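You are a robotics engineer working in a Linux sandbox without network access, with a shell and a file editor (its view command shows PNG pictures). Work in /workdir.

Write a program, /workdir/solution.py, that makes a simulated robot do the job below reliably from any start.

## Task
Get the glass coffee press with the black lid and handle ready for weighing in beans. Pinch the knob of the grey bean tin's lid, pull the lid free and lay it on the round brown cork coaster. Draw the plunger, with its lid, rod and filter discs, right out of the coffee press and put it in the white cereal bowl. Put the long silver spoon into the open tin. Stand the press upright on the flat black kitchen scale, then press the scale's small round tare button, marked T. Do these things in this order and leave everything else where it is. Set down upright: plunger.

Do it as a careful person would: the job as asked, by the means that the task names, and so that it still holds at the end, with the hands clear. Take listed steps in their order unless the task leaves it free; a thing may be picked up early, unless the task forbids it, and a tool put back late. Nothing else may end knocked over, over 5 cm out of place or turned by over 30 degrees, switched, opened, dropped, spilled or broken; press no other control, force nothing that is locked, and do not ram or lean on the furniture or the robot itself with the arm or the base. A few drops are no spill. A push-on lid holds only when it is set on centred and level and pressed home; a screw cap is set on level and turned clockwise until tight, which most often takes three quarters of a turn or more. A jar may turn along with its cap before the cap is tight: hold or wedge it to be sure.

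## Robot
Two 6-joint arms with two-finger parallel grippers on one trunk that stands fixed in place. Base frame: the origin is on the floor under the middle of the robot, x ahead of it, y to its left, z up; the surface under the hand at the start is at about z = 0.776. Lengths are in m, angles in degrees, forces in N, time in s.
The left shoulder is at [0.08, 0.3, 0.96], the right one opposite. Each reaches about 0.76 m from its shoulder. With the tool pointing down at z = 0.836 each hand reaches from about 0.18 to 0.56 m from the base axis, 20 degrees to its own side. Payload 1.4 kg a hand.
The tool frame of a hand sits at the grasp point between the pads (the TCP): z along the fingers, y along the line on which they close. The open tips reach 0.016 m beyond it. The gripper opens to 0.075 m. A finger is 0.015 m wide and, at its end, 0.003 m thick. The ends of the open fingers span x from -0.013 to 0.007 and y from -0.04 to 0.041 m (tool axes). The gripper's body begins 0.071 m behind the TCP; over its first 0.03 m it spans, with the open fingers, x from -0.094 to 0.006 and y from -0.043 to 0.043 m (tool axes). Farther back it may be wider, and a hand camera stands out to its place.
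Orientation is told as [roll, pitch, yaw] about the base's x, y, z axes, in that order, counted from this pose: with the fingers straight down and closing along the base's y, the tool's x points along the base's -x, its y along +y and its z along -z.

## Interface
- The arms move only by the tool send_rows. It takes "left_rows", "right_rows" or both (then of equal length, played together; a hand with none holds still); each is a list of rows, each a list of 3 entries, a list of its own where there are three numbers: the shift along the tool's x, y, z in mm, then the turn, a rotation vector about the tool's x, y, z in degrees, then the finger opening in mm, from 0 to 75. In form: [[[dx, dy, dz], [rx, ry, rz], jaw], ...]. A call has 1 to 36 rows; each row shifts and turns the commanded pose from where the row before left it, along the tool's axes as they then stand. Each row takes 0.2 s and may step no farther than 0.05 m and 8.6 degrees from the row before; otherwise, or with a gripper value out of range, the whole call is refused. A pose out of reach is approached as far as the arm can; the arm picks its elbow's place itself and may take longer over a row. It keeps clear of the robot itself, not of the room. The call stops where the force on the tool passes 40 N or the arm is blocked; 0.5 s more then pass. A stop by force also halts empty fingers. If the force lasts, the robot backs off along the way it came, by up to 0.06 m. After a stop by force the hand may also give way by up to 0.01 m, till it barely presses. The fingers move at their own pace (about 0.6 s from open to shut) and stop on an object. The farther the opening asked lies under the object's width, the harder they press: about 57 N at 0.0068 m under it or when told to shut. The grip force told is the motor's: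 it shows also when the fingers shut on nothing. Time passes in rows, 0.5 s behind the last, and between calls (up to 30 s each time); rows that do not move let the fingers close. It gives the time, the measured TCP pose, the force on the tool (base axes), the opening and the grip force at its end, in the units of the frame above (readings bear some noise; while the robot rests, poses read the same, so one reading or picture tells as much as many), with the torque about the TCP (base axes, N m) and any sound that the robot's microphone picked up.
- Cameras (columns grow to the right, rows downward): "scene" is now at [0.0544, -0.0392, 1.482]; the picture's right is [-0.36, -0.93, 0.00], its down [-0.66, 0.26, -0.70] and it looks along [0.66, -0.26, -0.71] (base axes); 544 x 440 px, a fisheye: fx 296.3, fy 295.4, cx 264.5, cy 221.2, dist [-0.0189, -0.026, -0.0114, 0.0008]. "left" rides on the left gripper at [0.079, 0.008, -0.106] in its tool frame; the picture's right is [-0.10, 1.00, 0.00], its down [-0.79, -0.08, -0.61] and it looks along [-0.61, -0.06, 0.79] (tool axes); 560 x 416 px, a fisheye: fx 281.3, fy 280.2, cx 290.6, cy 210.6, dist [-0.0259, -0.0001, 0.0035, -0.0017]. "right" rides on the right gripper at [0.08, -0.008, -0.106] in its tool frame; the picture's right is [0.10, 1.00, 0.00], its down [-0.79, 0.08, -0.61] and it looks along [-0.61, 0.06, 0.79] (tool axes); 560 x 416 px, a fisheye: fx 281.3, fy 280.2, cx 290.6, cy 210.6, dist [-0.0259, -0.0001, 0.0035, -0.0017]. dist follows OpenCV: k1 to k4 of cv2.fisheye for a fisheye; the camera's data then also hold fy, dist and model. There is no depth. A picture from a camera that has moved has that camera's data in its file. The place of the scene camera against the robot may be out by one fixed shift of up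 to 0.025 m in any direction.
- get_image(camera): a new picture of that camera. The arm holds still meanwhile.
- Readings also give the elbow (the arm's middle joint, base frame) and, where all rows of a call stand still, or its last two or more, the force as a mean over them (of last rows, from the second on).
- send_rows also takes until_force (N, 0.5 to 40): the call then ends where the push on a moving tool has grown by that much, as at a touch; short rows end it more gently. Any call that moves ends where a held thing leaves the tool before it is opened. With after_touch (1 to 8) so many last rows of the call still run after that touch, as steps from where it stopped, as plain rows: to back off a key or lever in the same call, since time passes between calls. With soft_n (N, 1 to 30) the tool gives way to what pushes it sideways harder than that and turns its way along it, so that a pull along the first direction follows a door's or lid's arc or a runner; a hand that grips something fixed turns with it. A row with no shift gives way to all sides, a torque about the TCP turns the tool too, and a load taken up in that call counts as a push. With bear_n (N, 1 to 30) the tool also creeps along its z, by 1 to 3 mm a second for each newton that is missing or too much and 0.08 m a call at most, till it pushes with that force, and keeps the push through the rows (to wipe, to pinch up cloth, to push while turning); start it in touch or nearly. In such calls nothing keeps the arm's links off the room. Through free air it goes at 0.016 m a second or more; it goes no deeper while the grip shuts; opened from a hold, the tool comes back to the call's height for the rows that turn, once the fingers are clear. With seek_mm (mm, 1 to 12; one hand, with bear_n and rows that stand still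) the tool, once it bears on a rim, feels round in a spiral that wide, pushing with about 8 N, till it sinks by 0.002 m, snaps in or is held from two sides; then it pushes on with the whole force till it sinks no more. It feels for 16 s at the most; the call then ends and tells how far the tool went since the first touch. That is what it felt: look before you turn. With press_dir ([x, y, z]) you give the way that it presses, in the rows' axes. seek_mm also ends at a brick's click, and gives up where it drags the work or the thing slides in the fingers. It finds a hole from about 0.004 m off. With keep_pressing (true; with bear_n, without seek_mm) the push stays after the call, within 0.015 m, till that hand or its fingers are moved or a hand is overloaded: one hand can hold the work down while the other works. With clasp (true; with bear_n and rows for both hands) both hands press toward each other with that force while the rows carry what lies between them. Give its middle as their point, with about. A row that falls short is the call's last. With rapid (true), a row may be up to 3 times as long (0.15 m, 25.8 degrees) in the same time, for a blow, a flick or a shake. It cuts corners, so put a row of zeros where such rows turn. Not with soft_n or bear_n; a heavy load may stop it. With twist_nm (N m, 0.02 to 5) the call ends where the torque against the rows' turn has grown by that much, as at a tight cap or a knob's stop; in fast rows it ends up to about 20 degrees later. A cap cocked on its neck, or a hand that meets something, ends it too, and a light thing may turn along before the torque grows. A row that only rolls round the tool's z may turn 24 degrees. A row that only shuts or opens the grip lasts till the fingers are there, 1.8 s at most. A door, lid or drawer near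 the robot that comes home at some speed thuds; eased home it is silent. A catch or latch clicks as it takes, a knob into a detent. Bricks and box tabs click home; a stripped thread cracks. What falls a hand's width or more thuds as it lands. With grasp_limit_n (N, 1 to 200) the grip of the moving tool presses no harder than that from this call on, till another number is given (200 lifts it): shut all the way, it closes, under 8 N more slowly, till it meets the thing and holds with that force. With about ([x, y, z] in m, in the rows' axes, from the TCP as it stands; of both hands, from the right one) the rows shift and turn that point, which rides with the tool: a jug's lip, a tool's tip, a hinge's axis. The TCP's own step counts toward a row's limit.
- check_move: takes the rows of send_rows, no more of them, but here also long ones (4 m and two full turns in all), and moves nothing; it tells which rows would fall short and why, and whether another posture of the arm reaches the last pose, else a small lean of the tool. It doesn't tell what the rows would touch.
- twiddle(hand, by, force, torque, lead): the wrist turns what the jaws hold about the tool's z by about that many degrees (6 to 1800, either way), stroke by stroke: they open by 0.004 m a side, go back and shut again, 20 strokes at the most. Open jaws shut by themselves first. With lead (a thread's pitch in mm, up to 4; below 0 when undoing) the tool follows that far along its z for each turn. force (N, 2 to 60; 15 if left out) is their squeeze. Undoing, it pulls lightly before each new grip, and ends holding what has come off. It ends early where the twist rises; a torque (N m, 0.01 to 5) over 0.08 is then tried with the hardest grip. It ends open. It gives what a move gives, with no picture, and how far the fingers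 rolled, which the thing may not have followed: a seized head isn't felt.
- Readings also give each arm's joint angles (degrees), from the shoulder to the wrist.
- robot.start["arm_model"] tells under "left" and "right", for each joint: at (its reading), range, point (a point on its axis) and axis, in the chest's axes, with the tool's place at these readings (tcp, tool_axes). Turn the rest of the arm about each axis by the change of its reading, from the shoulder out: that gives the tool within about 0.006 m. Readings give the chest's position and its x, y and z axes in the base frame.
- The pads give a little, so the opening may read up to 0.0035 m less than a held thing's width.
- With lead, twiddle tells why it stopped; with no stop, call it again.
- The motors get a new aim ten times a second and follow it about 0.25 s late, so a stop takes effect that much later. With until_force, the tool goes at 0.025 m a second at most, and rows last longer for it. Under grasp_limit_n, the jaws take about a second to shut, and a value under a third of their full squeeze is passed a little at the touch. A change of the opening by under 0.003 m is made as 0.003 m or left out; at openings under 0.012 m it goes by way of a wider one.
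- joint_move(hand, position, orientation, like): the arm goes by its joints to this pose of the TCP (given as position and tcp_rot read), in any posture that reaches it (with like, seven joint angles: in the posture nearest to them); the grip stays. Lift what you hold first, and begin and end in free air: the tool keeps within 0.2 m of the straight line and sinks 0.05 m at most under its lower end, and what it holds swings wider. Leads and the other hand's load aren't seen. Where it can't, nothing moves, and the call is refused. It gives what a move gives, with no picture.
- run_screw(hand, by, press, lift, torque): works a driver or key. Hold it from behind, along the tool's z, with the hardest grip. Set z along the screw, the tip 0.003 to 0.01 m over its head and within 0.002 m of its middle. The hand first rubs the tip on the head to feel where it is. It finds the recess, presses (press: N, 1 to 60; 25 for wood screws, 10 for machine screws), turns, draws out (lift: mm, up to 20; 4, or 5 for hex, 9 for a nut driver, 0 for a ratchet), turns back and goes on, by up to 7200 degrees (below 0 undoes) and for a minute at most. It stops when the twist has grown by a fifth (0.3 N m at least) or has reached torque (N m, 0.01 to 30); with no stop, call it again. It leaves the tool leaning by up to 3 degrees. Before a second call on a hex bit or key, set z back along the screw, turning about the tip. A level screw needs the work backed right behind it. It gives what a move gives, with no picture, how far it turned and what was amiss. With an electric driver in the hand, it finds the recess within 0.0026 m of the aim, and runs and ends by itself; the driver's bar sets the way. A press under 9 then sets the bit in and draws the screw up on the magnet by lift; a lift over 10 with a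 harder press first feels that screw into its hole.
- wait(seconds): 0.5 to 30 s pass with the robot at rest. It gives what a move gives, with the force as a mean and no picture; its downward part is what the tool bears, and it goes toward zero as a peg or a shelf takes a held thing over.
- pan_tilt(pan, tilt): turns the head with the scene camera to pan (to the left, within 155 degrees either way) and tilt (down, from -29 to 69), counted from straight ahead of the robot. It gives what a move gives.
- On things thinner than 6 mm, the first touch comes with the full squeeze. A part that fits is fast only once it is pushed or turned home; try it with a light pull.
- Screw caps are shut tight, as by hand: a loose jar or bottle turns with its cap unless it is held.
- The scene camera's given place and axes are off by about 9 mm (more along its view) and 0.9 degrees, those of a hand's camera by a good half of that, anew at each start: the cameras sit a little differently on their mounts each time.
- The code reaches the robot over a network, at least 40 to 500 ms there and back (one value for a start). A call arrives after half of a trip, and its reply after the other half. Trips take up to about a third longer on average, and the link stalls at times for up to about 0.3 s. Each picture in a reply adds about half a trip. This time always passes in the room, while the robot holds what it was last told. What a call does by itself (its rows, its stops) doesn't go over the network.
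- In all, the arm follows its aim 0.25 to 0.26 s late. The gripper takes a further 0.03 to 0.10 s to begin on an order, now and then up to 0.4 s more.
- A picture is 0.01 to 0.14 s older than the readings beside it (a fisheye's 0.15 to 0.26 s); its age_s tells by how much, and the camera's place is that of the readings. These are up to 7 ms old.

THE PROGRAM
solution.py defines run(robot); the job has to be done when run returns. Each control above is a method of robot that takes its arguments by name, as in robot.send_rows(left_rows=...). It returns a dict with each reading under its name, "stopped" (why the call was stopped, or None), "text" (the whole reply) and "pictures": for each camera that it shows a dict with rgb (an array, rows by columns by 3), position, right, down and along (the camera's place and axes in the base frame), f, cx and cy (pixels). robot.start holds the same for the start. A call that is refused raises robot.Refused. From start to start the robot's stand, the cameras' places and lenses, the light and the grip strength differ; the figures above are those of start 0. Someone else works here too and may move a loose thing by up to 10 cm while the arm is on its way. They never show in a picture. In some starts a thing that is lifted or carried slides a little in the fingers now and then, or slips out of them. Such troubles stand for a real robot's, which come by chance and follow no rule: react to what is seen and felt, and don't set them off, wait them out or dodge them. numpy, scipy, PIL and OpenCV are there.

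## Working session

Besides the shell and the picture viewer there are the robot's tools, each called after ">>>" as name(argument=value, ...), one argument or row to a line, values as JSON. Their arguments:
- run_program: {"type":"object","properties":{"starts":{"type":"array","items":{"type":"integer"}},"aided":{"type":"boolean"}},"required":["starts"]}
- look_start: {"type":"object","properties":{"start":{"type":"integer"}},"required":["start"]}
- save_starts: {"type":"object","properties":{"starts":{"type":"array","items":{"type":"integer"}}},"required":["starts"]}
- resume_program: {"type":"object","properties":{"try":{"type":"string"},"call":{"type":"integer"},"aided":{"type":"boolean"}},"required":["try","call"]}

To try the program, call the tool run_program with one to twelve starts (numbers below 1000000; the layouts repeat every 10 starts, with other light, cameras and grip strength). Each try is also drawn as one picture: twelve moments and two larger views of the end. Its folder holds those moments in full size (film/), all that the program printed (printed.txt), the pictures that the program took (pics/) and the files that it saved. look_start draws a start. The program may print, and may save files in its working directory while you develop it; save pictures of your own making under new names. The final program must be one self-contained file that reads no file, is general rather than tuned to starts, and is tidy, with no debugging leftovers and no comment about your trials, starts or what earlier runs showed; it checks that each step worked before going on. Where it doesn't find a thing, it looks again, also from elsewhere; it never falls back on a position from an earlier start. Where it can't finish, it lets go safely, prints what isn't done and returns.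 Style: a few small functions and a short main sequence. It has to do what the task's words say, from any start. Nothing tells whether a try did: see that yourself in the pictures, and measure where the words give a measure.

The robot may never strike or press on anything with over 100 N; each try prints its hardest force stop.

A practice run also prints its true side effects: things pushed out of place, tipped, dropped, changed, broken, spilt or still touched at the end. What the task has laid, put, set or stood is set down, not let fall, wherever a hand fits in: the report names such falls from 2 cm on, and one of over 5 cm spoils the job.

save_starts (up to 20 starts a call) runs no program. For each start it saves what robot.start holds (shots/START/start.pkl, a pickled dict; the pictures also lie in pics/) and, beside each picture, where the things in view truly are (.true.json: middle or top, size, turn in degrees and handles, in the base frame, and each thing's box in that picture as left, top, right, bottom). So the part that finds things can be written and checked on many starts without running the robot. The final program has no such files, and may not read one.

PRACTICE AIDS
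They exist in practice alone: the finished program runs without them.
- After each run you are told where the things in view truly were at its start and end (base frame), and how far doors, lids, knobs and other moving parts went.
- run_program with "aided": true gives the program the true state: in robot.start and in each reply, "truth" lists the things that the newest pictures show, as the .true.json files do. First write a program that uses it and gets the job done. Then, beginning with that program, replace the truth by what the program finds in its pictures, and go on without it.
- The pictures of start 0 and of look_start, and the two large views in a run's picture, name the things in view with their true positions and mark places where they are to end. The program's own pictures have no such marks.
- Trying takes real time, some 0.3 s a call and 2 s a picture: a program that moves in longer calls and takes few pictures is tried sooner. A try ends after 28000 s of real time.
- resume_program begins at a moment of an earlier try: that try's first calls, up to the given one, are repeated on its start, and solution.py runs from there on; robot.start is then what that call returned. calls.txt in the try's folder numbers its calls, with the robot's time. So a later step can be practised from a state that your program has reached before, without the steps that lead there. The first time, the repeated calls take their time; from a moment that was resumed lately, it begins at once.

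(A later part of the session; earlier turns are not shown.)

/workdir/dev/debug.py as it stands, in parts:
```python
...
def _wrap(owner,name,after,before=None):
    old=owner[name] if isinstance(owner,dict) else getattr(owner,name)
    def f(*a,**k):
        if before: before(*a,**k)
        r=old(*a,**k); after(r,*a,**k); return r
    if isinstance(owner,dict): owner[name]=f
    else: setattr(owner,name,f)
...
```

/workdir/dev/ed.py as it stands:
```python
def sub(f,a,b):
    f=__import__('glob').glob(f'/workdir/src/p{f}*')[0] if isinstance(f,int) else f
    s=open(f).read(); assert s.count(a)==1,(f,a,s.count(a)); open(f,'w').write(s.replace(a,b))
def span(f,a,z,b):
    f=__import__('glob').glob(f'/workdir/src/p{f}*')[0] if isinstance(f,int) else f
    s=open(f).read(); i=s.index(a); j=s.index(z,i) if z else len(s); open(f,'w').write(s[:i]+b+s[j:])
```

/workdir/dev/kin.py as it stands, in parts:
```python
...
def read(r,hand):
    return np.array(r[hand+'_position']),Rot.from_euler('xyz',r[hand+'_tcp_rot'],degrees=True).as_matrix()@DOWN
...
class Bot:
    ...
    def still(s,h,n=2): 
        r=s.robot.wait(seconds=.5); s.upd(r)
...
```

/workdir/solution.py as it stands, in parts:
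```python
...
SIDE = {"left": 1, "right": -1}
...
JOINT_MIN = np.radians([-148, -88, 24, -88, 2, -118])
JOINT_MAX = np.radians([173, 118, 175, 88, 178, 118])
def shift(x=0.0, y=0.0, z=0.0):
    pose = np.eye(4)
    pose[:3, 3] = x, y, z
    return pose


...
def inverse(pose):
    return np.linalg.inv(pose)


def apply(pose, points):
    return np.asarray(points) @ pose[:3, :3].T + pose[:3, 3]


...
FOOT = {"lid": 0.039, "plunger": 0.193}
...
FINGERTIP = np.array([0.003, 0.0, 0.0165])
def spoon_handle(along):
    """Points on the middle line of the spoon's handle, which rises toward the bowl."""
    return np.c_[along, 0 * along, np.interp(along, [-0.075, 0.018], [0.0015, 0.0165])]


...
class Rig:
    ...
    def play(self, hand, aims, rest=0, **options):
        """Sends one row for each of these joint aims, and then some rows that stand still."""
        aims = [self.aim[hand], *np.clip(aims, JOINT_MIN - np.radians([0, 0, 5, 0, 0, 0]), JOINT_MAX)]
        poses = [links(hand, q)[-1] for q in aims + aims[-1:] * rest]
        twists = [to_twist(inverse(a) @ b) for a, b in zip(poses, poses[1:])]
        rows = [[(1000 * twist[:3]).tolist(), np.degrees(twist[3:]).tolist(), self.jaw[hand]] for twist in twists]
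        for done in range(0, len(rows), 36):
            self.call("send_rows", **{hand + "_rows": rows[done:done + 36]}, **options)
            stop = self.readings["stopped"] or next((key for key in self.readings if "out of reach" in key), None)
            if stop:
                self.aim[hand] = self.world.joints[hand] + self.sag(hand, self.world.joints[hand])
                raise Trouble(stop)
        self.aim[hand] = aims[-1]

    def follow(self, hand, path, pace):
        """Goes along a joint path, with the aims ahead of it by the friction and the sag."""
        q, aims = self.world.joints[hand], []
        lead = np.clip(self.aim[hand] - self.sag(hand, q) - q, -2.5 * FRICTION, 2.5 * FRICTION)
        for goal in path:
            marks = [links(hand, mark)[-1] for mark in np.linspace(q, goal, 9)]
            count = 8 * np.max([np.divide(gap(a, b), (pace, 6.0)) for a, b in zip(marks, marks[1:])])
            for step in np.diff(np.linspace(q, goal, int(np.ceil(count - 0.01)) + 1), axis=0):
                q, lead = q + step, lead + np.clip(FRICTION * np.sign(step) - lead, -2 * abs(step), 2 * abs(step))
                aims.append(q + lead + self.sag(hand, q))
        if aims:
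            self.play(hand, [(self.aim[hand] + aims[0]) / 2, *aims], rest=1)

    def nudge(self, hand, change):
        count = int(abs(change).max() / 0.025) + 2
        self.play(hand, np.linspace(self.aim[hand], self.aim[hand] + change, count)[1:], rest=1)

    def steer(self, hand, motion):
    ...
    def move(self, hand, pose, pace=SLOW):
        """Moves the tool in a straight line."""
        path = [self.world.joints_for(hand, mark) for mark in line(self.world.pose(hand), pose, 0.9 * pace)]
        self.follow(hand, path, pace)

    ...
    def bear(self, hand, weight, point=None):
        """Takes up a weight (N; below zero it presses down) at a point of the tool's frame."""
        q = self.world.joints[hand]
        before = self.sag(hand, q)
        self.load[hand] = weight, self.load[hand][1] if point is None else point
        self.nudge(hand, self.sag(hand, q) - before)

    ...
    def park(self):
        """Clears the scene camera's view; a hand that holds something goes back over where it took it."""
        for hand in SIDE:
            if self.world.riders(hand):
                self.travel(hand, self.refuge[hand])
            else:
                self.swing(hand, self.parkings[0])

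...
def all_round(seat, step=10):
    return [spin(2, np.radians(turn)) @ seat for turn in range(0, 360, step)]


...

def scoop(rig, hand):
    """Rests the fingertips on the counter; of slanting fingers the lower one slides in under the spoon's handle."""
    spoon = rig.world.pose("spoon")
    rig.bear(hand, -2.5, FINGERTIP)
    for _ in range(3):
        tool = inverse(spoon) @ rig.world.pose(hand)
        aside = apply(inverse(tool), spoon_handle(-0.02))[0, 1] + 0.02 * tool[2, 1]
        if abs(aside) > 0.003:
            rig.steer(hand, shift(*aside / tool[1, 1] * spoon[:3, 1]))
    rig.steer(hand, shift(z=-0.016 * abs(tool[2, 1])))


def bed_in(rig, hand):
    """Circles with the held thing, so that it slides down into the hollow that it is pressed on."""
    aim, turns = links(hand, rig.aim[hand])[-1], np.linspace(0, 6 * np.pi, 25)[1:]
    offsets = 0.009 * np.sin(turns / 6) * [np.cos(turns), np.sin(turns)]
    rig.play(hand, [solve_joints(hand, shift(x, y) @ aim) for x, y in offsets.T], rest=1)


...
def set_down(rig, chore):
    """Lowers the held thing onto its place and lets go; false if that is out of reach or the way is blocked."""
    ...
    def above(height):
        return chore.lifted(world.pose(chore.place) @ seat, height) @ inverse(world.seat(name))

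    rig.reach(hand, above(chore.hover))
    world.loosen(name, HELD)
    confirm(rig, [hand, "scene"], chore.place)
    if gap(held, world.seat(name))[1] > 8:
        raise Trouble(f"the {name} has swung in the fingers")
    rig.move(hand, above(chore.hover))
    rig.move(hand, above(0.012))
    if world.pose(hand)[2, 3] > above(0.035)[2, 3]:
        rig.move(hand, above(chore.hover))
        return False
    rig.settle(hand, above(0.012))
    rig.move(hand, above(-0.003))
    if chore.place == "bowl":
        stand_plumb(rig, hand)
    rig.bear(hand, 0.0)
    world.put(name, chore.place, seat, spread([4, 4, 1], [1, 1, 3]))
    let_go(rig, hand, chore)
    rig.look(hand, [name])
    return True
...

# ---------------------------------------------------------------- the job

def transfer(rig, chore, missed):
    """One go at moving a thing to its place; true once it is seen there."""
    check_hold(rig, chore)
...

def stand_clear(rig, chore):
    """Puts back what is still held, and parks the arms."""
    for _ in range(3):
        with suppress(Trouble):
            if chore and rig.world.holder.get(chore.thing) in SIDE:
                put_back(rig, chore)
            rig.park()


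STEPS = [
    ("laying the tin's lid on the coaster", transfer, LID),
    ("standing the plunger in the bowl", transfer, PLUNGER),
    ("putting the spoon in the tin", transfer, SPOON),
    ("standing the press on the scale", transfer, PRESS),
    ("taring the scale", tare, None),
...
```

View /workdir/tmp/m.png

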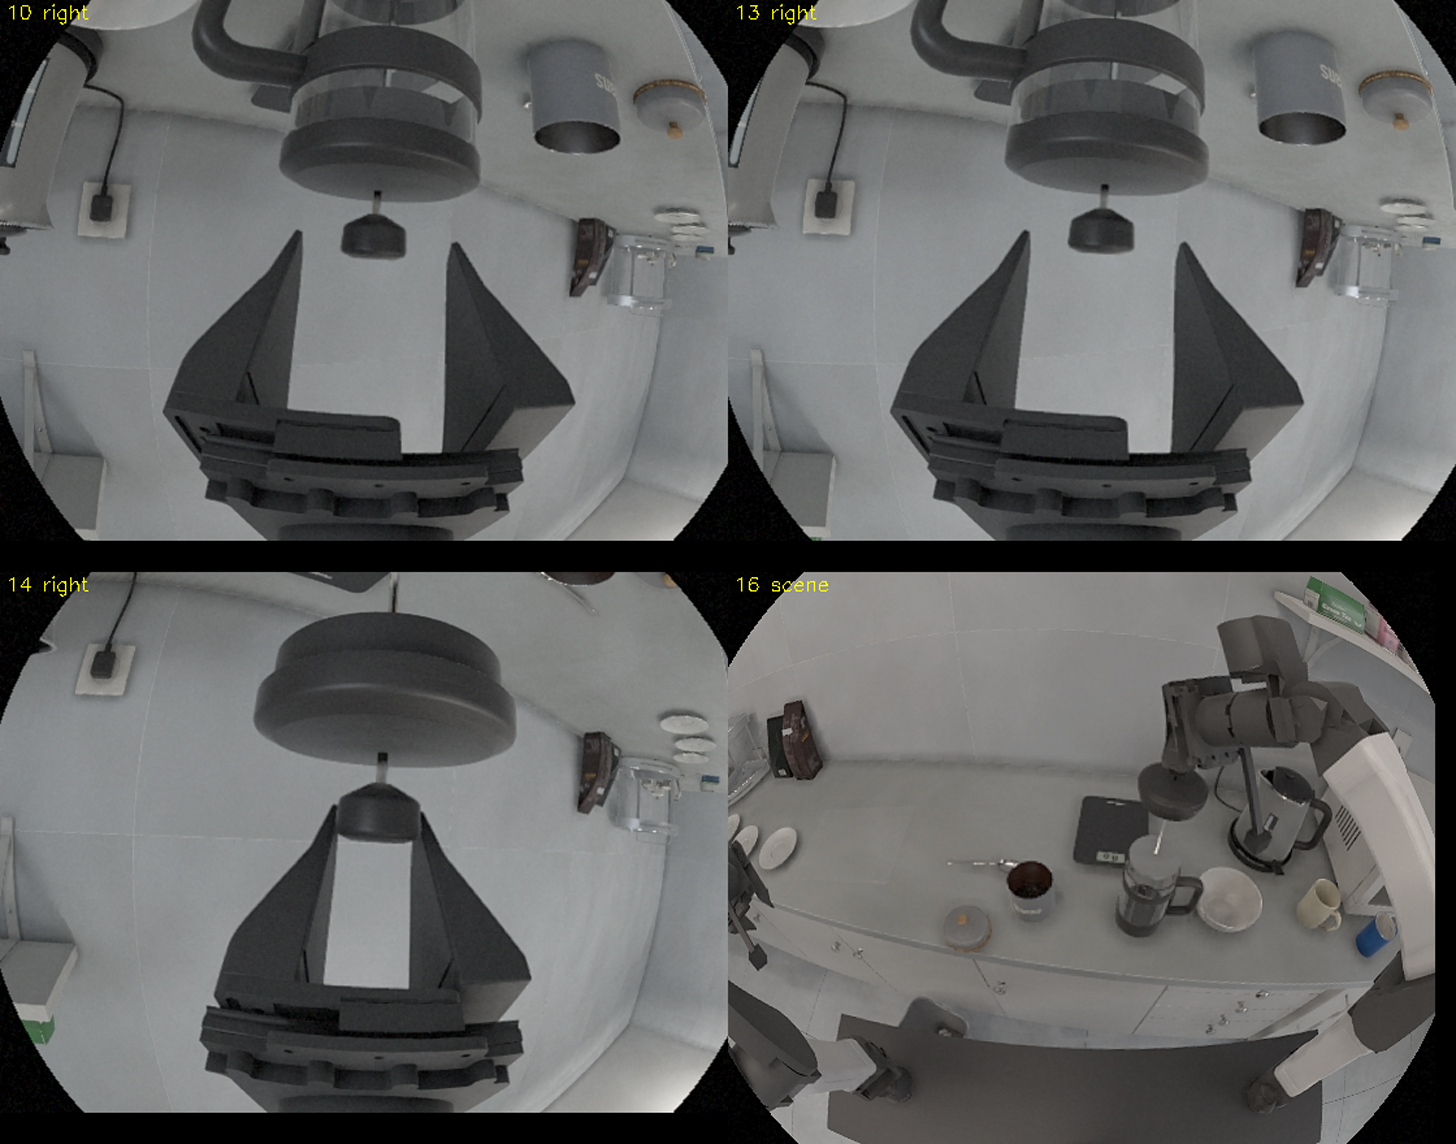

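```bash
cd /workdir && cat src/p2_vision.py
```

```text
# ---------------------------------------------------------------- pictures and outlines

def sample(image, pixels):
    return cv2.remap(image, pixels.astype(np.float32), None, cv2.INTER_LINEAR, borderMode=cv2.BORDER_REPLICATE)


def blur(image, width):
    return cv2.GaussianBlur(image, (0, 0), width)


def read_pose(readings, hand):
    pose = shift(*readings[hand + "_position"])
    pose[:3, :3] = Rotation.from_euler("xyz", readings[hand + "_tcp_rot"], degrees=True).as_matrix()
    return pose @ pointing(0, 0)


class View:
    """A fisheye picture with the readings that go with it."""

    def __init__(self, camera, picture, readings):
        self.camera = camera
        self.focal, self.centre = np.array([picture["f"], picture["fy"]]), np.array([picture["cx"], picture["cy"]])
        self.bend = np.r_[np.array(picture["dist"])[::-1], 1.0]
        self.opening = {hand: readings[hand + "_width"] for hand in SIDE}
        self.mount = shift(*picture["position"])
        axes = np.c_[picture["right"], picture["down"], picture["along"]]
        self.mount[:3, :3] = Rotation.from_matrix(axes).as_matrix()
        if camera in SIDE:
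            self.mount = inverse(read_pose(readings, camera)) @ self.mount
        rgb = np.asarray(picture["rgb"], np.float32)
        red, green, blue = np.moveaxis(np.log(blur(rgb, 0.7) + 25), 2, 0)
        self.maps = np.dstack([(red + green + blue) / 3, red - blue, (red + blue) / 2 - green])
        offset = (np.dstack(np.indices(red.shape)[::-1]) - self.centre) / self.focal
        self.lit = cv2.erode((np.linalg.norm(offset, axis=2) < 1.02).astype(np.float32), np.ones((5, 5)), borderValue=0)

    def project(self, points):
        """Pixels of points given in the camera's axes."""
        radius = np.hypot(points[..., 0], points[..., 1]) + 1e-12
        angle = np.arctan2(radius, points[..., 2])
        bent = angle * np.polyval(self.bend, np.minimum(angle, 1.2) ** 2)
        return points[..., :2] * (bent / radius)[..., None] * self.focal + self.centre

    def paint(self, mask, points):
        """Clears the mask where a convex solid (camera's axes) covers the picture."""
        points = points[points[:, 2] > 0.005]
        if len(points) > 2:
            hull = points[cv2.convexHull((points[:, :2] / points[:, 2:]).astype(np.float32), returnPoints=False)[:, 0]]
            rim = np.linspace(hull, np.roll(hull, -1, 0), 6, endpoint=False, axis=1).reshape(-1, 3)
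            cv2.fillPoly(mask, [np.round(self.project(rim)).astype(np.int32)], 0)


def outline(shape, eye, count):
    """Points on a shape's outline as seen from eye, with their outward directions and tones."""
    shape = [part for part in shape if part[1] != UNSEEN]
    ahead = unit(np.mean([points.mean(0) for points, _ in shape], 0) - eye)
    across = unit(np.cross(ahead, np.eye(3)[np.argmin(abs(ahead))]))
    axes = np.c_[across, np.cross(ahead, across)]

    def flat(points):
        return (points - eye) @ axes / np.maximum((points - eye) @ ahead, 1e-3)[:, None]

    def outside(spots, hull):
        corners = flat(hull)
        sides, offsets = np.roll(corners, -1, 0) - corners, spots[:, None] - corners
        return (sides[:, 0] * offsets[..., 1] - sides[:, 1] * offsets[..., 0]).min(1) < 0

    hulls = [p[cv2.convexHull((flat(p) * 1000).astype(np.float32), returnPoints=False)[:, 0]] for p, _ in shape]
    marks = [np.r_[0, np.cumsum(np.linalg.norm(unit(np.roll(h, -1, 0) - eye) - unit(h - eye), axis=1))] for h in hulls]
    step, found = sum(mark[-1] for mark in marks) / count, []
    for i, (hull, mark) in enumerate(zip(hulls, marks)):
        along = np.arange(step / 2, mark[-1], step)
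        k = np.searchsorted(mark, along) - 1
        side = (np.roll(hull, -1, 0) - hull)[k]
        points = hull[k] + side * ((along - mark[k]) / (mark[k + 1] - mark[k]))[:, None]
        outward = unit(np.cross(side, points - eye))
        keep, spots = np.ones(len(points), bool), flat(points + outward * 0.001)
        for j, other in enumerate(hulls):
            if j < i or (j > i and shape[j][1] == shape[i][1]):
                keep &= outside(spots, other)
        found.append((points[keep], outward[keep], np.full(keep.sum(), shape[i][1])))
    return [np.concatenate(column) for column in zip(*found)]


def contrast(step, tone):
    """How clearly a step (inside less outside) looks like the edge of that tone; 1 is plain to see."""
    if tone == GREY:
        return np.hypot(step[..., 0] / 0.05, step[..., 2] / 0.02)
    return step[..., 1] / 0.06 if tone == BROWN else step[..., 0] / (0.06 if tone == LIGHT else -0.08)


def find_edges(view, clear, points, outward, tones, reach):
    """The likeliest edge within reach (px) across each outline point: pixel, normal, weight and whether in view."""
    pixels = view.project(points)
    normals = unit(view.project(points + outward * 1e-4) - pixels)
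    offsets = np.arange(-reach - 1.5, reach + 1.6, 0.5)
    spots = pixels[:, None] + normals[:, None] * offsets[:, None]
    values, usable = sample(view.maps, spots), sample(clear, spots) > 0.99
    steps, strength = values[:, :-4] - values[:, 4:], np.zeros((len(points), len(offsets) - 4))
    for tone in set(tones):
        strength[tones == tone] = np.maximum(contrast(steps[tones == tone], tone), 0)
    before, here, after = strength[:, :-2], strength[:, 1:-1], strength[:, 2:]
    peaks = here * (here >= before) * (here > after) * usable[:, :-6] * usable[:, 6:]
    best = np.arange(len(points)), np.argmax(np.tanh(peaks / 1.5) * np.exp(-(offsets[3:-3] / reach) ** 2), 1)
    nudge = (after[best] - before[best]) / np.maximum(2 * here[best] - before[best] - after[best], 1e-6)
    offset = offsets[3:-3][best[1]] + 0.25 * np.clip(nudge, -1, 1)
    seen = usable[:, len(offsets) // 2 - 3] & usable[:, len(offsets) // 2 + 3]
    return pixels + normals * offset[:, None], normals, np.tanh(peaks[best]) ** 2 * seen, seen


# ---------------------------------------------------------------- what is known of the robot and the counter

def spread(shifts, turns):
    """Standard deviations of a twist, from mm and degrees."""
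    return np.r_[np.broadcast_to(shifts, 3) / 1000, np.radians(np.broadcast_to(turns, 3))]


def arm_balls(hand, q):
    """Balls (x, y, z, radius) that cover an arm with its camera, up to the fingers."""
    upper, fore, pitch, yaw, tool = links(hand, q)
    parts = [(upper, [(0, 0, z) for z in (0, 0.07, 0.14, 0.2, 0.264)], 0.052),
             (fore, [(-0.05, 0, 0.03), (-0.04, 0, 0.09), (-0.025, 0, 0.15), (-0.012, 0, 0.2)], 0.045),
             (pitch, [(0, 0, 0), (-0.065, 0, WRIST), (0, 0, WRIST)], 0.042), (yaw, [(0, 0, 0.04)], 0.036),
             (tool, [(-0.02, 0, -0.1), (-0.068, 0, -0.1)], 0.044),
             (tool, [(0.088, 0, -0.122), (0.05, 0, -0.125)], 0.02)]
    return np.vstack([np.c_[apply(frame, points), np.full(len(points), radius)] for frame, points, radius in parts])


class World:
    """One Gaussian estimate of the counter's height, the robot's errors and the things' poses."""

    SLACK = spread(2.0, 0.4)

    def __init__(self, readings):
        self.slots, self.mean, self.cov = {}, np.zeros(0), np.zeros((0, 0))
        self.holder, self.base = {}, {}
        self.first = {hand: solve_joints(hand, read_pose(readings, hand)) for hand in SIDE}
        self.joints, self.last_seen = dict(self.first), dict(self.first)
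        self.reset("counter", [0.012])
        self.mean[self.slots["counter"]] = 0.775
        self.reset("scene mount", spread([6, 6, 12], 0.7))
        self.reset("scene base", [0.01] * 3)
        for hand in SIDE:
            self.reset(hand + " mount", spread([2.5, 2.5, 6], 0.35))
            self.reset(hand + " base", [0.004] * 3)
            self.reset(hand + " joints", np.radians([0.5, 0.8, 1.5, 3, 2.5, 3.5]))
            self.reset(hand + " slack", self.SLACK)

    def reset(self, name, deviations):
        if name not in self.slots:
            self.slots[name] = np.arange(len(deviations)) + len(self.mean)
            self.mean, self.cov = np.pad(self.mean, (0, len(deviations))), np.pad(self.cov, (0, len(deviations)))
        self.fade(name, 0.0, np.asarray(deviations))

    def fade(self, name, kept, deviations):
        slot = self.slots[name]
        self.mean[slot] *= kept
        self.cov[slot] *= kept
        self.cov[:, slot] *= kept
        self.loosen(name, deviations * np.sqrt(1 - kept ** 2))

    def loosen(self, name, deviations):
        self.cov[self.slots[name], self.slots[name]] += deviations ** 2

    def allow_slip(self, name):
        """Allows for a held thing having slid and swung between the pads."""
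        seat, slot = self.seat(name), self.slots[name]
        self.loosen(name, spread(3.5, 3.5))
        for motion in (shift(x=0.01), spin(1, 0.2)):
            twist = to_twist(inverse(seat) @ motion @ seat)
            self.cov[np.ix_(slot, slot)] += np.outer(twist, twist)

    def put(self, name, holder, seat, deviations):
        """Notes a thing's pose on what carries it: a hand, another thing or the counter."""
        self.holder[name], self.base[name] = holder, seat
        self.reset(name, deviations)

    def supposing(self, *placement):
        trial = copy.deepcopy(self)
        trial.put(*placement)
        return trial

    def forget(self, name):
        self.holder.pop(name, None)

    def known(self, name):
        return name in (*SIDE, "counter") or (name in self.holder and self.known(self.holder[name]))

    def riders(self, name):
        return [other for other, holder in self.holder.items() if holder == name]

    @property
    def things(self):
        return [name for name in self.holder if self.known(name)]

    @property
    def counter(self):
        return self.mean[self.slots["counter"][0]]

    def drift(self, hand, state):
        """Shift of the whole arm; the joints' errors leave the fingertips in place in the first posture."""
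        q = self.first[hand]
        moved = links(hand, q + state[self.slots[hand + " joints"]])[-1] - links(hand, q)[-1]
        return state[self.slots[hand + " base"]] - moved[:3, 3]

    def seat(self, name, state=None):
        return self.base[name] @ from_twist((self.mean if state is None else state)[self.slots[name]])

    def pose(self, name, state=None):
        """Pose of the base, the counter, a hand's tool or a thing."""
        state = self.mean if state is None else state
        if name in SIDE:
            tool = links(name, self.joints[name] + state[self.slots[name + " joints"]])[-1]
            return shift(*self.drift(name, state)) @ tool @ from_twist(state[self.slots[name + " slack"]])
        if name in SHAPES:
            return self.pose(self.holder[name], state) @ self.seat(name, state)
        return shift(z=state[self.slots[name][0]]) if name == "counter" else shift()

    def joints_for(self, hand, pose):
        """The joint readings at which the tool truly has this pose."""
        pose = shift(*-self.drift(hand, self.mean)) @ pose @ from_twist(-self.mean[self.slots[hand + " slack"]])
        return solve_joints(hand, pose) - self.mean[self.slots[hand + " joints"]]

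    def in_camera(self, view, names, state):
        stand = self.pose(view.camera, state) if view.camera in SIDE else shift(*state[self.slots["scene base"]])
        camera = inverse(stand @ view.mount @ from_twist(state[self.slots[view.camera + " mount"]]))
        return [camera @ self.pose(name, state) for name in names]

    def clear_mask(self, view, name=None, spared=()):
        """Where neither the robot nor another thing hides this thing's outline (without one: the counter)."""
        mask = view.lit.copy()
        if name in SIDE:
            return mask
        names = ["base", *SIDE, *self.things]
        poses = dict(zip(names, self.in_camera(view, names, self.mean)))
        ball = lathe([(700, -700), (1000, 0), (700, 700)])[::4]
        for hand in SIDE:
            for points, _ in gripper(view.opening[hand]):
                view.paint(mask, apply(poses[hand], points))
            if hand != view.camera:
                for *centre, radius in arm_balls(hand, self.joints[hand]):
                    view.paint(mask, apply(poses["base"], centre) + ball * radius)
        for other in set(self.things) - {name, *spared}:
            in_front = name in (None, self.holder[other]) or (
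                other != self.holder[name] and np.linalg.norm(poses[other][:3, 3]) < np.linalg.norm(poses[name][:3, 3]))
            for points, tone in SHAPES[other]:
                if (in_front and tone != UNSEEN) or (tone == DARK and name in ("press", "plunger", "scale")):
                    view.paint(mask, apply(poses[other], points))
        return cv2.erode(mask, np.ones((5, 5)))

    def contour(self, view, name, pose):
        eye = inverse(pose)[:3, 3]
        if name not in SIDE:
            return outline(SHAPES[name], eye, 70 + 25 * len(SHAPES[name]))
        points, outward, tones = outline(gripper(view.opening[name])[:4], eye, 300)
        near_tip = (points[:, 2] > -0.042) & (points[:, 0] > -0.048)
        return points[near_tip], outward[near_tip], tones[near_tip]

    def slopes(self, view, names):
        """How each thing's pose in the camera changes with the state."""
        slopes = np.zeros((len(names), 6, len(self.mean)))
        back = [inverse(pose) for pose in self.in_camera(view, names, self.mean)]
        owners = {view.camera, "counter", *names, *(self.holder.get(name) for name in names)}
        for i in np.concatenate([slot for name, slot in self.slots.items() if name.split()[0] in owners]):
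            state = self.mean.copy()
            state[i] += 1e-5
            for k, pose in enumerate(self.in_camera(view, names, state)):
                slopes[k, :, i] = (pose @ back[k])[[0, 1, 2, 2, 0, 1], [3, 3, 3, 1, 2, 0]] / 1e-5
        return slopes

    def align(self, view, masks, slopes, state, reaches):
        """Pulls the outlines onto the edges. Gives the state, its covariance and for each thing
        its matched points, its points in view and the matched share of its weakest tone."""
        names = list(masks)
        contours = [self.contour(view, name, pose) for name, pose in zip(names, self.in_camera(view, names, state))]
        for reach in reaches:
            info, pull, scores = np.zeros_like(self.cov), np.zeros(len(state)), {}
            for name, pose, (points, outward, tones) in zip(names, self.in_camera(view, names, state), contours):
                points, outward = apply(pose, points), outward @ pose[:3, :3].T
                edges, normals, weights, seen = find_edges(view, masks[name], points, outward, tones, reach)
                pixels = view.project(points[:, None] + 1e-5 * np.eye(4, 3))
                misses = ((pixels - edges[:, None]) * normals[:, None]).sum(2)
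                miss, gradient = misses[:, 3], (misses[:, :3] - misses[:, 3:]) / 1e-5
                rows = np.c_[gradient, np.cross(points, gradient)] @ slopes[name]
                hits = weights * np.exp(-(miss / 1.5) ** 2)
                weakest = min((hits[tones == tone].sum() + 2) / (seen[tones == tone].sum() + 2) for tone in set(tones))
                scores[name] = hits.sum(), seen.sum(), weakest
                weights = weights / (1 + (miss / (0.6 * reach)) ** 2) ** 2 / (0.6 * reach) ** 2
                info += rows.T @ (rows * weights[:, None])
                pull += rows.T @ (weights * (rows @ (state - self.mean) - miss))
            cov = np.linalg.solve(np.eye(len(state)) + self.cov @ info, self.cov)
            state = self.mean + cov @ pull
        return state, (cov + cov.T) / 2, scores

    def fit(self, view, names):
        """The best alignment of these things from several guesses, as many as the doubt about them calls for."""
        masks = {name: self.clear_mask(view, name) for name in names}
        slopes = dict(zip(names, self.slopes(view, names)))
        doubt = 0.0
        for name, pose in zip(names, self.in_camera(view, names, self.mean)):
            sway = slopes[name][:3] + np.cross(slopes[name][3:].T, pose[:3, 3]).T
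            angle = np.sqrt(np.trace(sway @ self.cov @ sway.T)) / np.linalg.norm(pose[:3, 3])
            doubt = max(doubt, angle * view.focal[0])
        dice = np.random.default_rng(0)
        states = dice.multivariate_normal(self.mean, self.cov, int(min(doubt, 20)), check_valid="ignore")
        reaches = [reach for reach in (20, 14, 14, 10, 10, 7, 7, 5, 4, 3) if reach <= max(1.5 * doubt, 7)]
        results = [self.align(view, masks, slopes, state, reaches) for state in (self.mean, *states)]
        firmness = np.linalg.pinv(self.cov, rcond=1e-12, hermitian=True)

        def merit(result):
            change = result[0] - self.mean
            return sum(score[0] for score in result[2].values()) - 0.5 * change @ firmness @ change

        return self.align(view, masks, slopes, max(results, key=merit)[0], (4, 3, 3))

    def observe(self, view, names):
        """Takes in those of the named things that match the picture, and tells which these are."""
        while names:
            state, cov, scores = self.fit(view, names)
            good = [name for name, (hits, seen, weakest) in scores.items()
                    if hits > max(12, 0.45 * seen) and weakest > 0.3]
            if good == names:
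                self.mean, self.cov = state, cov
                break
            names = good
        return names

    def in_view(self, view):
        """Things of which enough of the outline should show in the picture."""
        names = [name for name in self.things if name != "spoon"]
        shown = []
        for name, pose in zip(names, self.in_camera(view, names, self.mean)):
            if pose[2, 3] > 0:
                pixels = view.project(apply(pose, self.contour(view, name, pose)[0]))
                if sample(self.clear_mask(view, name), pixels[None]).mean() > 0.25:
                    shown.append(name)
        return shown

    def age(self, hand):
        """The arm's small errors change with its posture."""
        self.fade(hand + " slack", np.exp(-np.linalg.norm(self.joints[hand] - self.last_seen[hand]) - 0.03), self.SLACK)
        self.last_seen[hand] = self.joints[hand]
```

```bash
cd /workdir && cat src/p3_search.py; cat dev/force_back.py dev/last.sh dev/ed.py
```

```text
# ---------------------------------------------------------------- searching the counter

def square(half, step):
    """Level offsets on a grid."""
    ticks = np.arange(-half, half + step / 2, step)
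    return np.array(list(itertools.product(ticks, ticks, [0.0])))


class Search:
    """Scores many poses of one thing in one picture by its outline, as a start for the fit."""

    pivot = np.zeros(3)

    def __init__(self, world, view, name):
        self.view, self.camera = view, world.in_camera(view, ["base"], world.mean)[0]
        clear = world.clear_mask(view, name if world.known(name) else None, world.riders(name))
        self.image = np.where(clear[..., None] > 0, view.maps, np.nan)
        self.shape = [(apply(world.seat(rider), points), tone) for rider in world.riders(name) if rider != "spoon"
                      for points, tone in SHAPES[rider]] + SHAPES[name]

    def probe(self, pose, offsets, points):
        """The picture's values at the thing's points (columns), for each offset of its pose (rows)."""
        points = apply(self.camera @ pose, points) + (offsets @ self.camera[:3, :3].T)[:, None]
        return sample(self.image, self.view.project(points.astype(np.float32)))

    def score(self, pose, offsets, rough):
        count = 40 + 10 * len(self.shape)
        points, outward, tones = outline(self.shape, inverse(self.camera @ pose)[:3, 3], count)
        outward = outward * (0.007 if rough else 0.004)
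        inside, outside = self.probe(pose, offsets, points - outward), self.probe(pose, offsets, points + outward)
        steps, clutter, scores = inside - outside, outside - np.roll(outside, 1, 1), []
        for tone in set(tones):
            edge, noise = (np.tanh(contrast(values[:, tones == tone], tone) / 3) for values in (steps, clutter))
            scores.append(np.nan_to_num(edge - 0.5 * abs(noise)).mean(1))
        return np.mean(scores, 0) * min(2 * len(points) / count, 1)

    def best(self, poses, offsets, rough, count):
        """The best (score, pose) pairs among these poses at these offsets, each at a place of its own."""
        scores = np.array([self.score(pose, offsets, rough) for pose in poses])
        places, found = np.array(poses)[:, None, :3, 3] + offsets, []
        for _ in range(count):
            i, k = np.unravel_index(np.argmax(scores), scores.shape)
            found.append((scores[i, k], shift(*offsets[k]) @ poses[i]))
            scores[np.linalg.norm(places - places[i, k], axis=2) < 0.04] = -1
        return found

    def polish(self, pose, turns, half=0.012):
        pivot = shift(*apply(pose, self.pivot))
        poses = [pivot @ spin(2, turn) @ inverse(pivot) @ pose for turn in np.radians(turns)]
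        return self.best(poses, square(half, 0.003), False, 1)[0]

    def everywhere(self, stance, rough_turns, fine_turns):
        """Likely (score, pose) pairs within the arms' reach, the best first."""
        tiles = [tile for tile in square(1.0, 0.2) + stance[2, 3] * UP
                 if min(np.linalg.norm(tile - shoulder(hand)) for hand in SIDE) < 0.95
                 and unit(apply(self.camera, tile))[2] > 0.5]
        poses = [shift(*tile[:2]) @ spin(2, turn) @ stance for tile in tiles for turn in np.radians(rough_turns)]
        found = [self.polish(pose, fine_turns) for _, pose in self.best(poses, square(0.095, 0.01), True, 8)]
        return sorted(found, key=first, reverse=True)


def strip(begin, end, *sides):
    """Points along the spoon and to its sides, given in mm."""
    return np.vstack([spoon_handle(np.linspace(begin, end, 9) / 1000) + [0, y / 1000, 0] for y in sides])


class SpoonSearch(Search):
    """The mirroring spoon has no steady outline: it shows as fine detail and glints on the plain counter."""

    pivot = np.array([0.064, 0, 0])
    blob = [lathe([(8, 8), (17, 10)], x=64)[::4]], [lathe([(42, 0), (54, 0)], x=64)[::3]]
    whole = ([strip(36, 92, -8, -4, 0, 4, 8), strip(-30, 25, -3, 0, 3), strip(-92, -35, -4, 0, 4),
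              strip(46, 82, 11, 16), strip(46, 82, -11, -16)],
             [strip(104, 130, -8, 0, 8), strip(40, 90, -40, -33, 33, 40), strip(-30, 24, -20, -15, 15, 20),
              strip(-100, -35, -20, -14, 14, 20), strip(-135, -104, -3, 3)])

    def __init__(self, world, view):
        super().__init__(world, view, "spoon")
        light = view.maps[..., 0]
        clear = cv2.erode(np.isfinite(self.image[..., 0]).astype(np.uint8), np.ones((7, 7))) > 0
        detail = blur(abs(blur(light, 0.8) - blur(light, 2)), 1.3)
        detail = np.tanh((detail / max(3.5 * np.median(detail[clear]), 0.01)) ** 2)
        glints = cv2.morphologyEx(light, cv2.MORPH_TOPHAT, np.ones((15, 15)))
        self.image = np.where(clear[..., None], np.dstack([detail, glints, light]), np.nan)

    def match(self, pose, offsets, pattern):
        """How well the strips on the spoon are filled with detail, and those around it are free of it."""
        filled, free = ([self.probe(pose, offsets, points)[..., 0] for points in strips] for strips in pattern)
        shares = [np.nan_to_num(values, nan=0.55).mean(1) for values in filled + [1 - values for values in free]]
        return (np.mean(shares, 0) + np.min(shares, 0)) / 2

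    def score(self, pose, offsets, rough):
        filled, free = pattern = self.blob if rough else self.whole
        glints = [np.nan_to_num(self.probe(pose, offsets, points)[..., 1]).max(1) for points in filled[:3]]
        uneven = np.ma.masked_invalid(self.probe(pose, offsets, np.vstack(free))[..., 2]).std(1).filled(1)
        return self.match(pose, offsets, pattern) * (0.6 + np.minimum(glints, 0.4).mean(0)) - uneven

    def sideways(self, pose):
        """The best (score, pose) close beside a pose; the score is nil if the spoon has moved along its length."""
        steps = np.array(list(itertools.product(np.linspace(-0.1, 0.1, 21), np.linspace(-0.024, 0.024, 33), [0])))
        turns = np.radians(range(-8, 9))
        scores = np.array([self.match(pose @ spin(2, turn), steps @ pose[:3, :3].T, self.whole) for turn in turns])
        scores -= 0.15 * abs(turns)[:, None] + 0.2 * np.linalg.norm(steps, axis=1)
        i, k = np.unravel_index(np.argmax(scores), scores.shape)
        return scores[i, k] * (abs(steps[k, 0]) < 0.035), pose @ shift(y=steps[k, 1]) @ spin(2, turns[i])


SEATED, HELD, DROPPED = spread(1.0, 0.3), spread(2.0, 1.5), spread(5.0, 4.0)
NESTS = {"lid": ("tin", shift(z=0.115)), "plunger": ("press", shift(z=0.215))}
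PLACES = {"lid": ("coaster", shift(z=0.006 + FOOT["lid"])), "plunger": ("bowl", shift(z=0.0145 + FOOT["plunger"])),
          "press": ("scale", shift(0, 0.018, 0.018))}
TURNS = {"press": (range(0, 360, 45), range(0, 360, 8)), "scale": (range(0, 360, 12), range(-8, 9, 2)),
         "spoon": ([0], range(0, 360, 3))}


def sliding(name, distance):
    """Doubt about a thing that may have slid by some mm on what it stands on."""
    return spread([distance, distance, 0.05], [0.01, 0.01, distance / 2 if name in TURNS else 0.01])


def guesses(world, view, name):
    """Where a lost thing may be: (score, pose, what carries it, doubt), on other things first."""
    rough_turns, fine_turns = TURNS.get(name, ([0], [0]))
    for holder, seat in (perches[name] for perches in (PLACES, NESTS) if name in perches):
        if world.known(holder):
            trial = world.supposing(name, holder, seat, DROPPED)
            yield *Search(trial, view, name).polish(trial.pose(name), fine_turns, 0.03), holder, DROPPED
    if name != "plunger":
        stance = shift(z=world.counter + FOOT.get(name, 0))
        found = Search(world, view, name).everywhere(stance, rough_turns, fine_turns)
        marks, radius = ([name], 0.25) if world.known(name) else (world.things, 0.45)
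        near = [(score, pose) for score, pose in found
                if min((gap(pose, world.pose(mark))[0] for mark in marks), default=0) < radius]
        for score, pose in near[:2]:
            yield score, pose, "counter", sliding(name, 15)


def locate(world, view, name):
    """Looks for a thing, with what it carries, everywhere in the picture, and tells whether it is found."""
    names, trials = [name, *(set(world.riders(name)) - {"spoon"})], []
    for score, pose, holder, doubt in guesses(world, view, name):
        if score > (0.12 if holder in ("tin", "press") else 0.25):
            trial = world.supposing(name, holder, inverse(world.pose(holder)) @ pose, doubt)
            hits, seen, _ = np.sum(list(trial.fit(view, names)[2].values()), 0)
            if hits > 0.52 * (seen + 2):
                trials.append((score + hits / seen, trial))
    _, trial = max(trials, key=first, default=(0, None))
    found = trial is not None and name in trial.observe(view, names)
    if found:
        vars(world).update(vars(trial))
    return found


def note_spoon(world, score, pose):
    """Takes a sighting of the lying spoon if it is good enough, and tells whether it is."""
    world.forget("spoon")
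    if score > 0.5:
        world.put("spoon", "counter", shift(z=-world.counter) @ pose, sliding("spoon", 3))
    return score > 0.5


def sight_spoon(world, view):
    """The likeliest (score, pose) of the lying spoon; far from the tin it is less likely."""
    found = SpoonSearch(world, view).everywhere(shift(z=world.counter), *TURNS["spoon"])
    tin = world.pose("tin")
    return max(((score - 0.4 * max(gap(pose, tin)[0] - 0.3, 0), pose) for score, pose in found), key=first)


def patch(world, view, image, name, xs, ys, height):
    """An image's values on a level grid on a thing."""
    points = np.dstack([*np.meshgrid(xs, ys), np.full((len(ys), len(xs)), height)])
    return sample(image, view.project(apply(world.in_camera(view, [name], world.mean)[0], points)))


def spoon_in_tin(world, view):
    """Whether the spoon shows as a light streak across the tin's dark mouth."""
    ticks = np.linspace(-0.04, 0.04, 41)
    mouth = np.hypot(*np.meshgrid(ticks, ticks)) < 0.037
    light, clear = (patch(world, view, image, "tin", ticks, ticks, 0.09)
                    for image in (view.maps[..., 0], world.clear_mask(view, "tin", ["spoon"])))
    streaks = cv2.morphologyEx(blur(light, 1), cv2.MORPH_TOPHAT, np.ones((11, 11))) * clear
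    return np.percentile(streaks[mouth], 98) > 0.48


def shows_zero(world, view):
    """Whether the scale's display holds a short reading, which leaves both of its ends blank."""
    ticks = np.linspace(-0.04, 0.04, 81)
    light = patch(world, view, view.maps[..., 0], "scale", ticks, np.linspace(-0.105, -0.065, 41), 0.018)
    ink = cv2.morphologyEx(light, cv2.MORPH_BLACKHAT, np.ones((9, 9)))[10:-10].max(0)
    return ink[abs(abs(ticks) - 0.024) < 0.0035].mean() < 0.28 * ink[abs(ticks) < 0.016].mean()
_sd=set_down; _ONCE=set()
def set_down(rig,chore):
    if any(chore is c for c in (LID,PLUNGER,SPOON,PRESS)) and chore.thing not in _ONCE:
        _ONCE.add(chore.thing); print('TROUBLE forced'); return False
    r=_sd(rig,chore); print('DONE set%s%s'%(chore.place,'' if r else 'failed')); return r
#!/bin/bash
cd /workdir; N=$(ls runs | tail -1 | cut -c1-3); dev/sum.sh $N | sed -E 's/runs\///; s/(pop|click|snap)@[0-9]+ //g' | cut -c1-500; OMP_NUM_THREADS=1 python3 dev/tr3.py "$N*"
def sub(f,a,b):
    f=__import__('glob').glob(f'/workdir/src/p{f}*')[0] if isinstance(f,int) else f
    s=open(f).read(); assert s.count(a)==1,(f,a,s.count(a)); open(f,'w').write(s.replace(a,b))
def span(f,a,z,b):
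    f=__import__('glob').glob(f'/workdir/src/p{f}*')[0] if isinstance(f,int) else f
    s=open(f).read(); i=s.index(a); j=s.index(z,i) if z else len(s); open(f,'w').write(s[:i]+b+s[j:])
```

```bash
cd /workdir && cp -r src tmp/src_v3b && python - <<'E'
import sys; sys.path.insert(0,'dev')
from ed import *
sub(5,'''        """Sends one row for each of these joint aims, and then some rows that stand still."""
        aims = [self.aim[hand], *np.clip(aims, JOINT_MIN - np.radians([0, 0, 5, 0, 0, 0]), JOINT_MAX)]
''','''        """Eases to the first of these joint aims, sends a row for each other one, and then some that stand still."""
        aims = np.clip(aims, JOINT_MIN - np.radians([0, 0, 5, 0, 0, 0]), JOINT_MAX)
        aims = [*np.linspace(self.aim[hand], aims[0], int(abs(aims[0] - self.aim[hand]).max() / 0.025) + 2), *aims[1:]]
''')
sub(5,'''            self.play(hand, [(self.aim[hand] + aims[0]) / 2, *aims], rest=1)
''','''            self.play(hand, aims, rest=1)
''')
sub(5,'''        count = int(abs(change).max() / 0.025) + 2
        self.play(hand, np.linspace(self.aim[hand], self.aim[hand] + change, count)[1:], rest=1)
''','''        self.play(hand, [self.aim[hand] + change], rest=1)
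''')
span(6,'def scoop','def bed_in','''def scoop(rig, hand):
    """Sets the fingertips down anew; of slanting fingers the lower one goes in under the spoon's handle."""
    spoon, tool = rig.world.pose("spoon"), rig.world.pose(hand)
    aside = apply(inverse(tool) @ spoon, spoon_handle(-0.02))[0, 1] + 0.02 * tool[2, 1]
    tool = shift(*aside / (tool[:3, 1] @ spoon[:3, 1]) * spoon[:3, 1]) @ tool
    for height in (0.003, -0.003):
        rig.move(hand, shift(z=height) @ tool)
    rig.bear(hand, -2.5, FINGERTIP)


''')
sub(6,'''    rig.move(hand, above(chore.hover))
    rig.move(hand, above(0.012))
    if world.pose(hand)[2, 3] > above(0.035)[2, 3]:
        rig.move(hand, above(chore.hover))
        return False
''','''    for height in np.linspace(chore.hover, 0.012, int(chore.hover / 0.04) + 2):
        rig.move(hand, above(height))
        if world.pose(hand)[2, 3] > above(height + 0.023)[2, 3]:
            rig.move(hand, above(chore.hover))
            return False
''')
sub(6,'''

# ---------------------------------------------------------------- the job
''','''

def put_aside(rig, chore):
    """Stands the held thing on the counter, next to where it was taken."""
    place, seat, _ = rig.origin
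    pose = rig.world.pose(place) @ seat
    seats = [(0, shift(*spot[:2, 3], FOOT.get(chore.thing, 0) - pose[2, 3]) @ pose) for spot in all_round(shift(0.11))]
    set_down(rig, replace(chore, place="counter", seats=seats))


# ---------------------------------------------------------------- the job
''')
span(6,'def stand_clear','STEPS = [','''def stand_clear(rig, chore):
    """Sets down what is still held, and parks the arms."""
    for put_down in (put_back, put_back, put_aside, put_aside):
        with suppress(Trouble):
            if chore and rig.world.holder.get(chore.thing) in SIDE:
                put_down(rig, chore)
            rig.park()


''')
E
cat > dev/only_spoon.py <<'E'
STEPS[:]=[STEPS[0],STEPS[2]]
_wrap(_G,'scoop',lambda r,s,h:print('    . scoop',s.readings[h+'_force'],np.round(apply(inverse(s.world.pose(h))@s.world.pose('spoon'),spoon_handle(-.02))[0]*1000,1)))
E
cat src/p*.py dev/debug.py dev/only_spoon.py > solution.py; awk 'length>120' src/p*.py; python -c "import ast;ast.parse(open('solution.py').read())"
```

```text
(no output)
```

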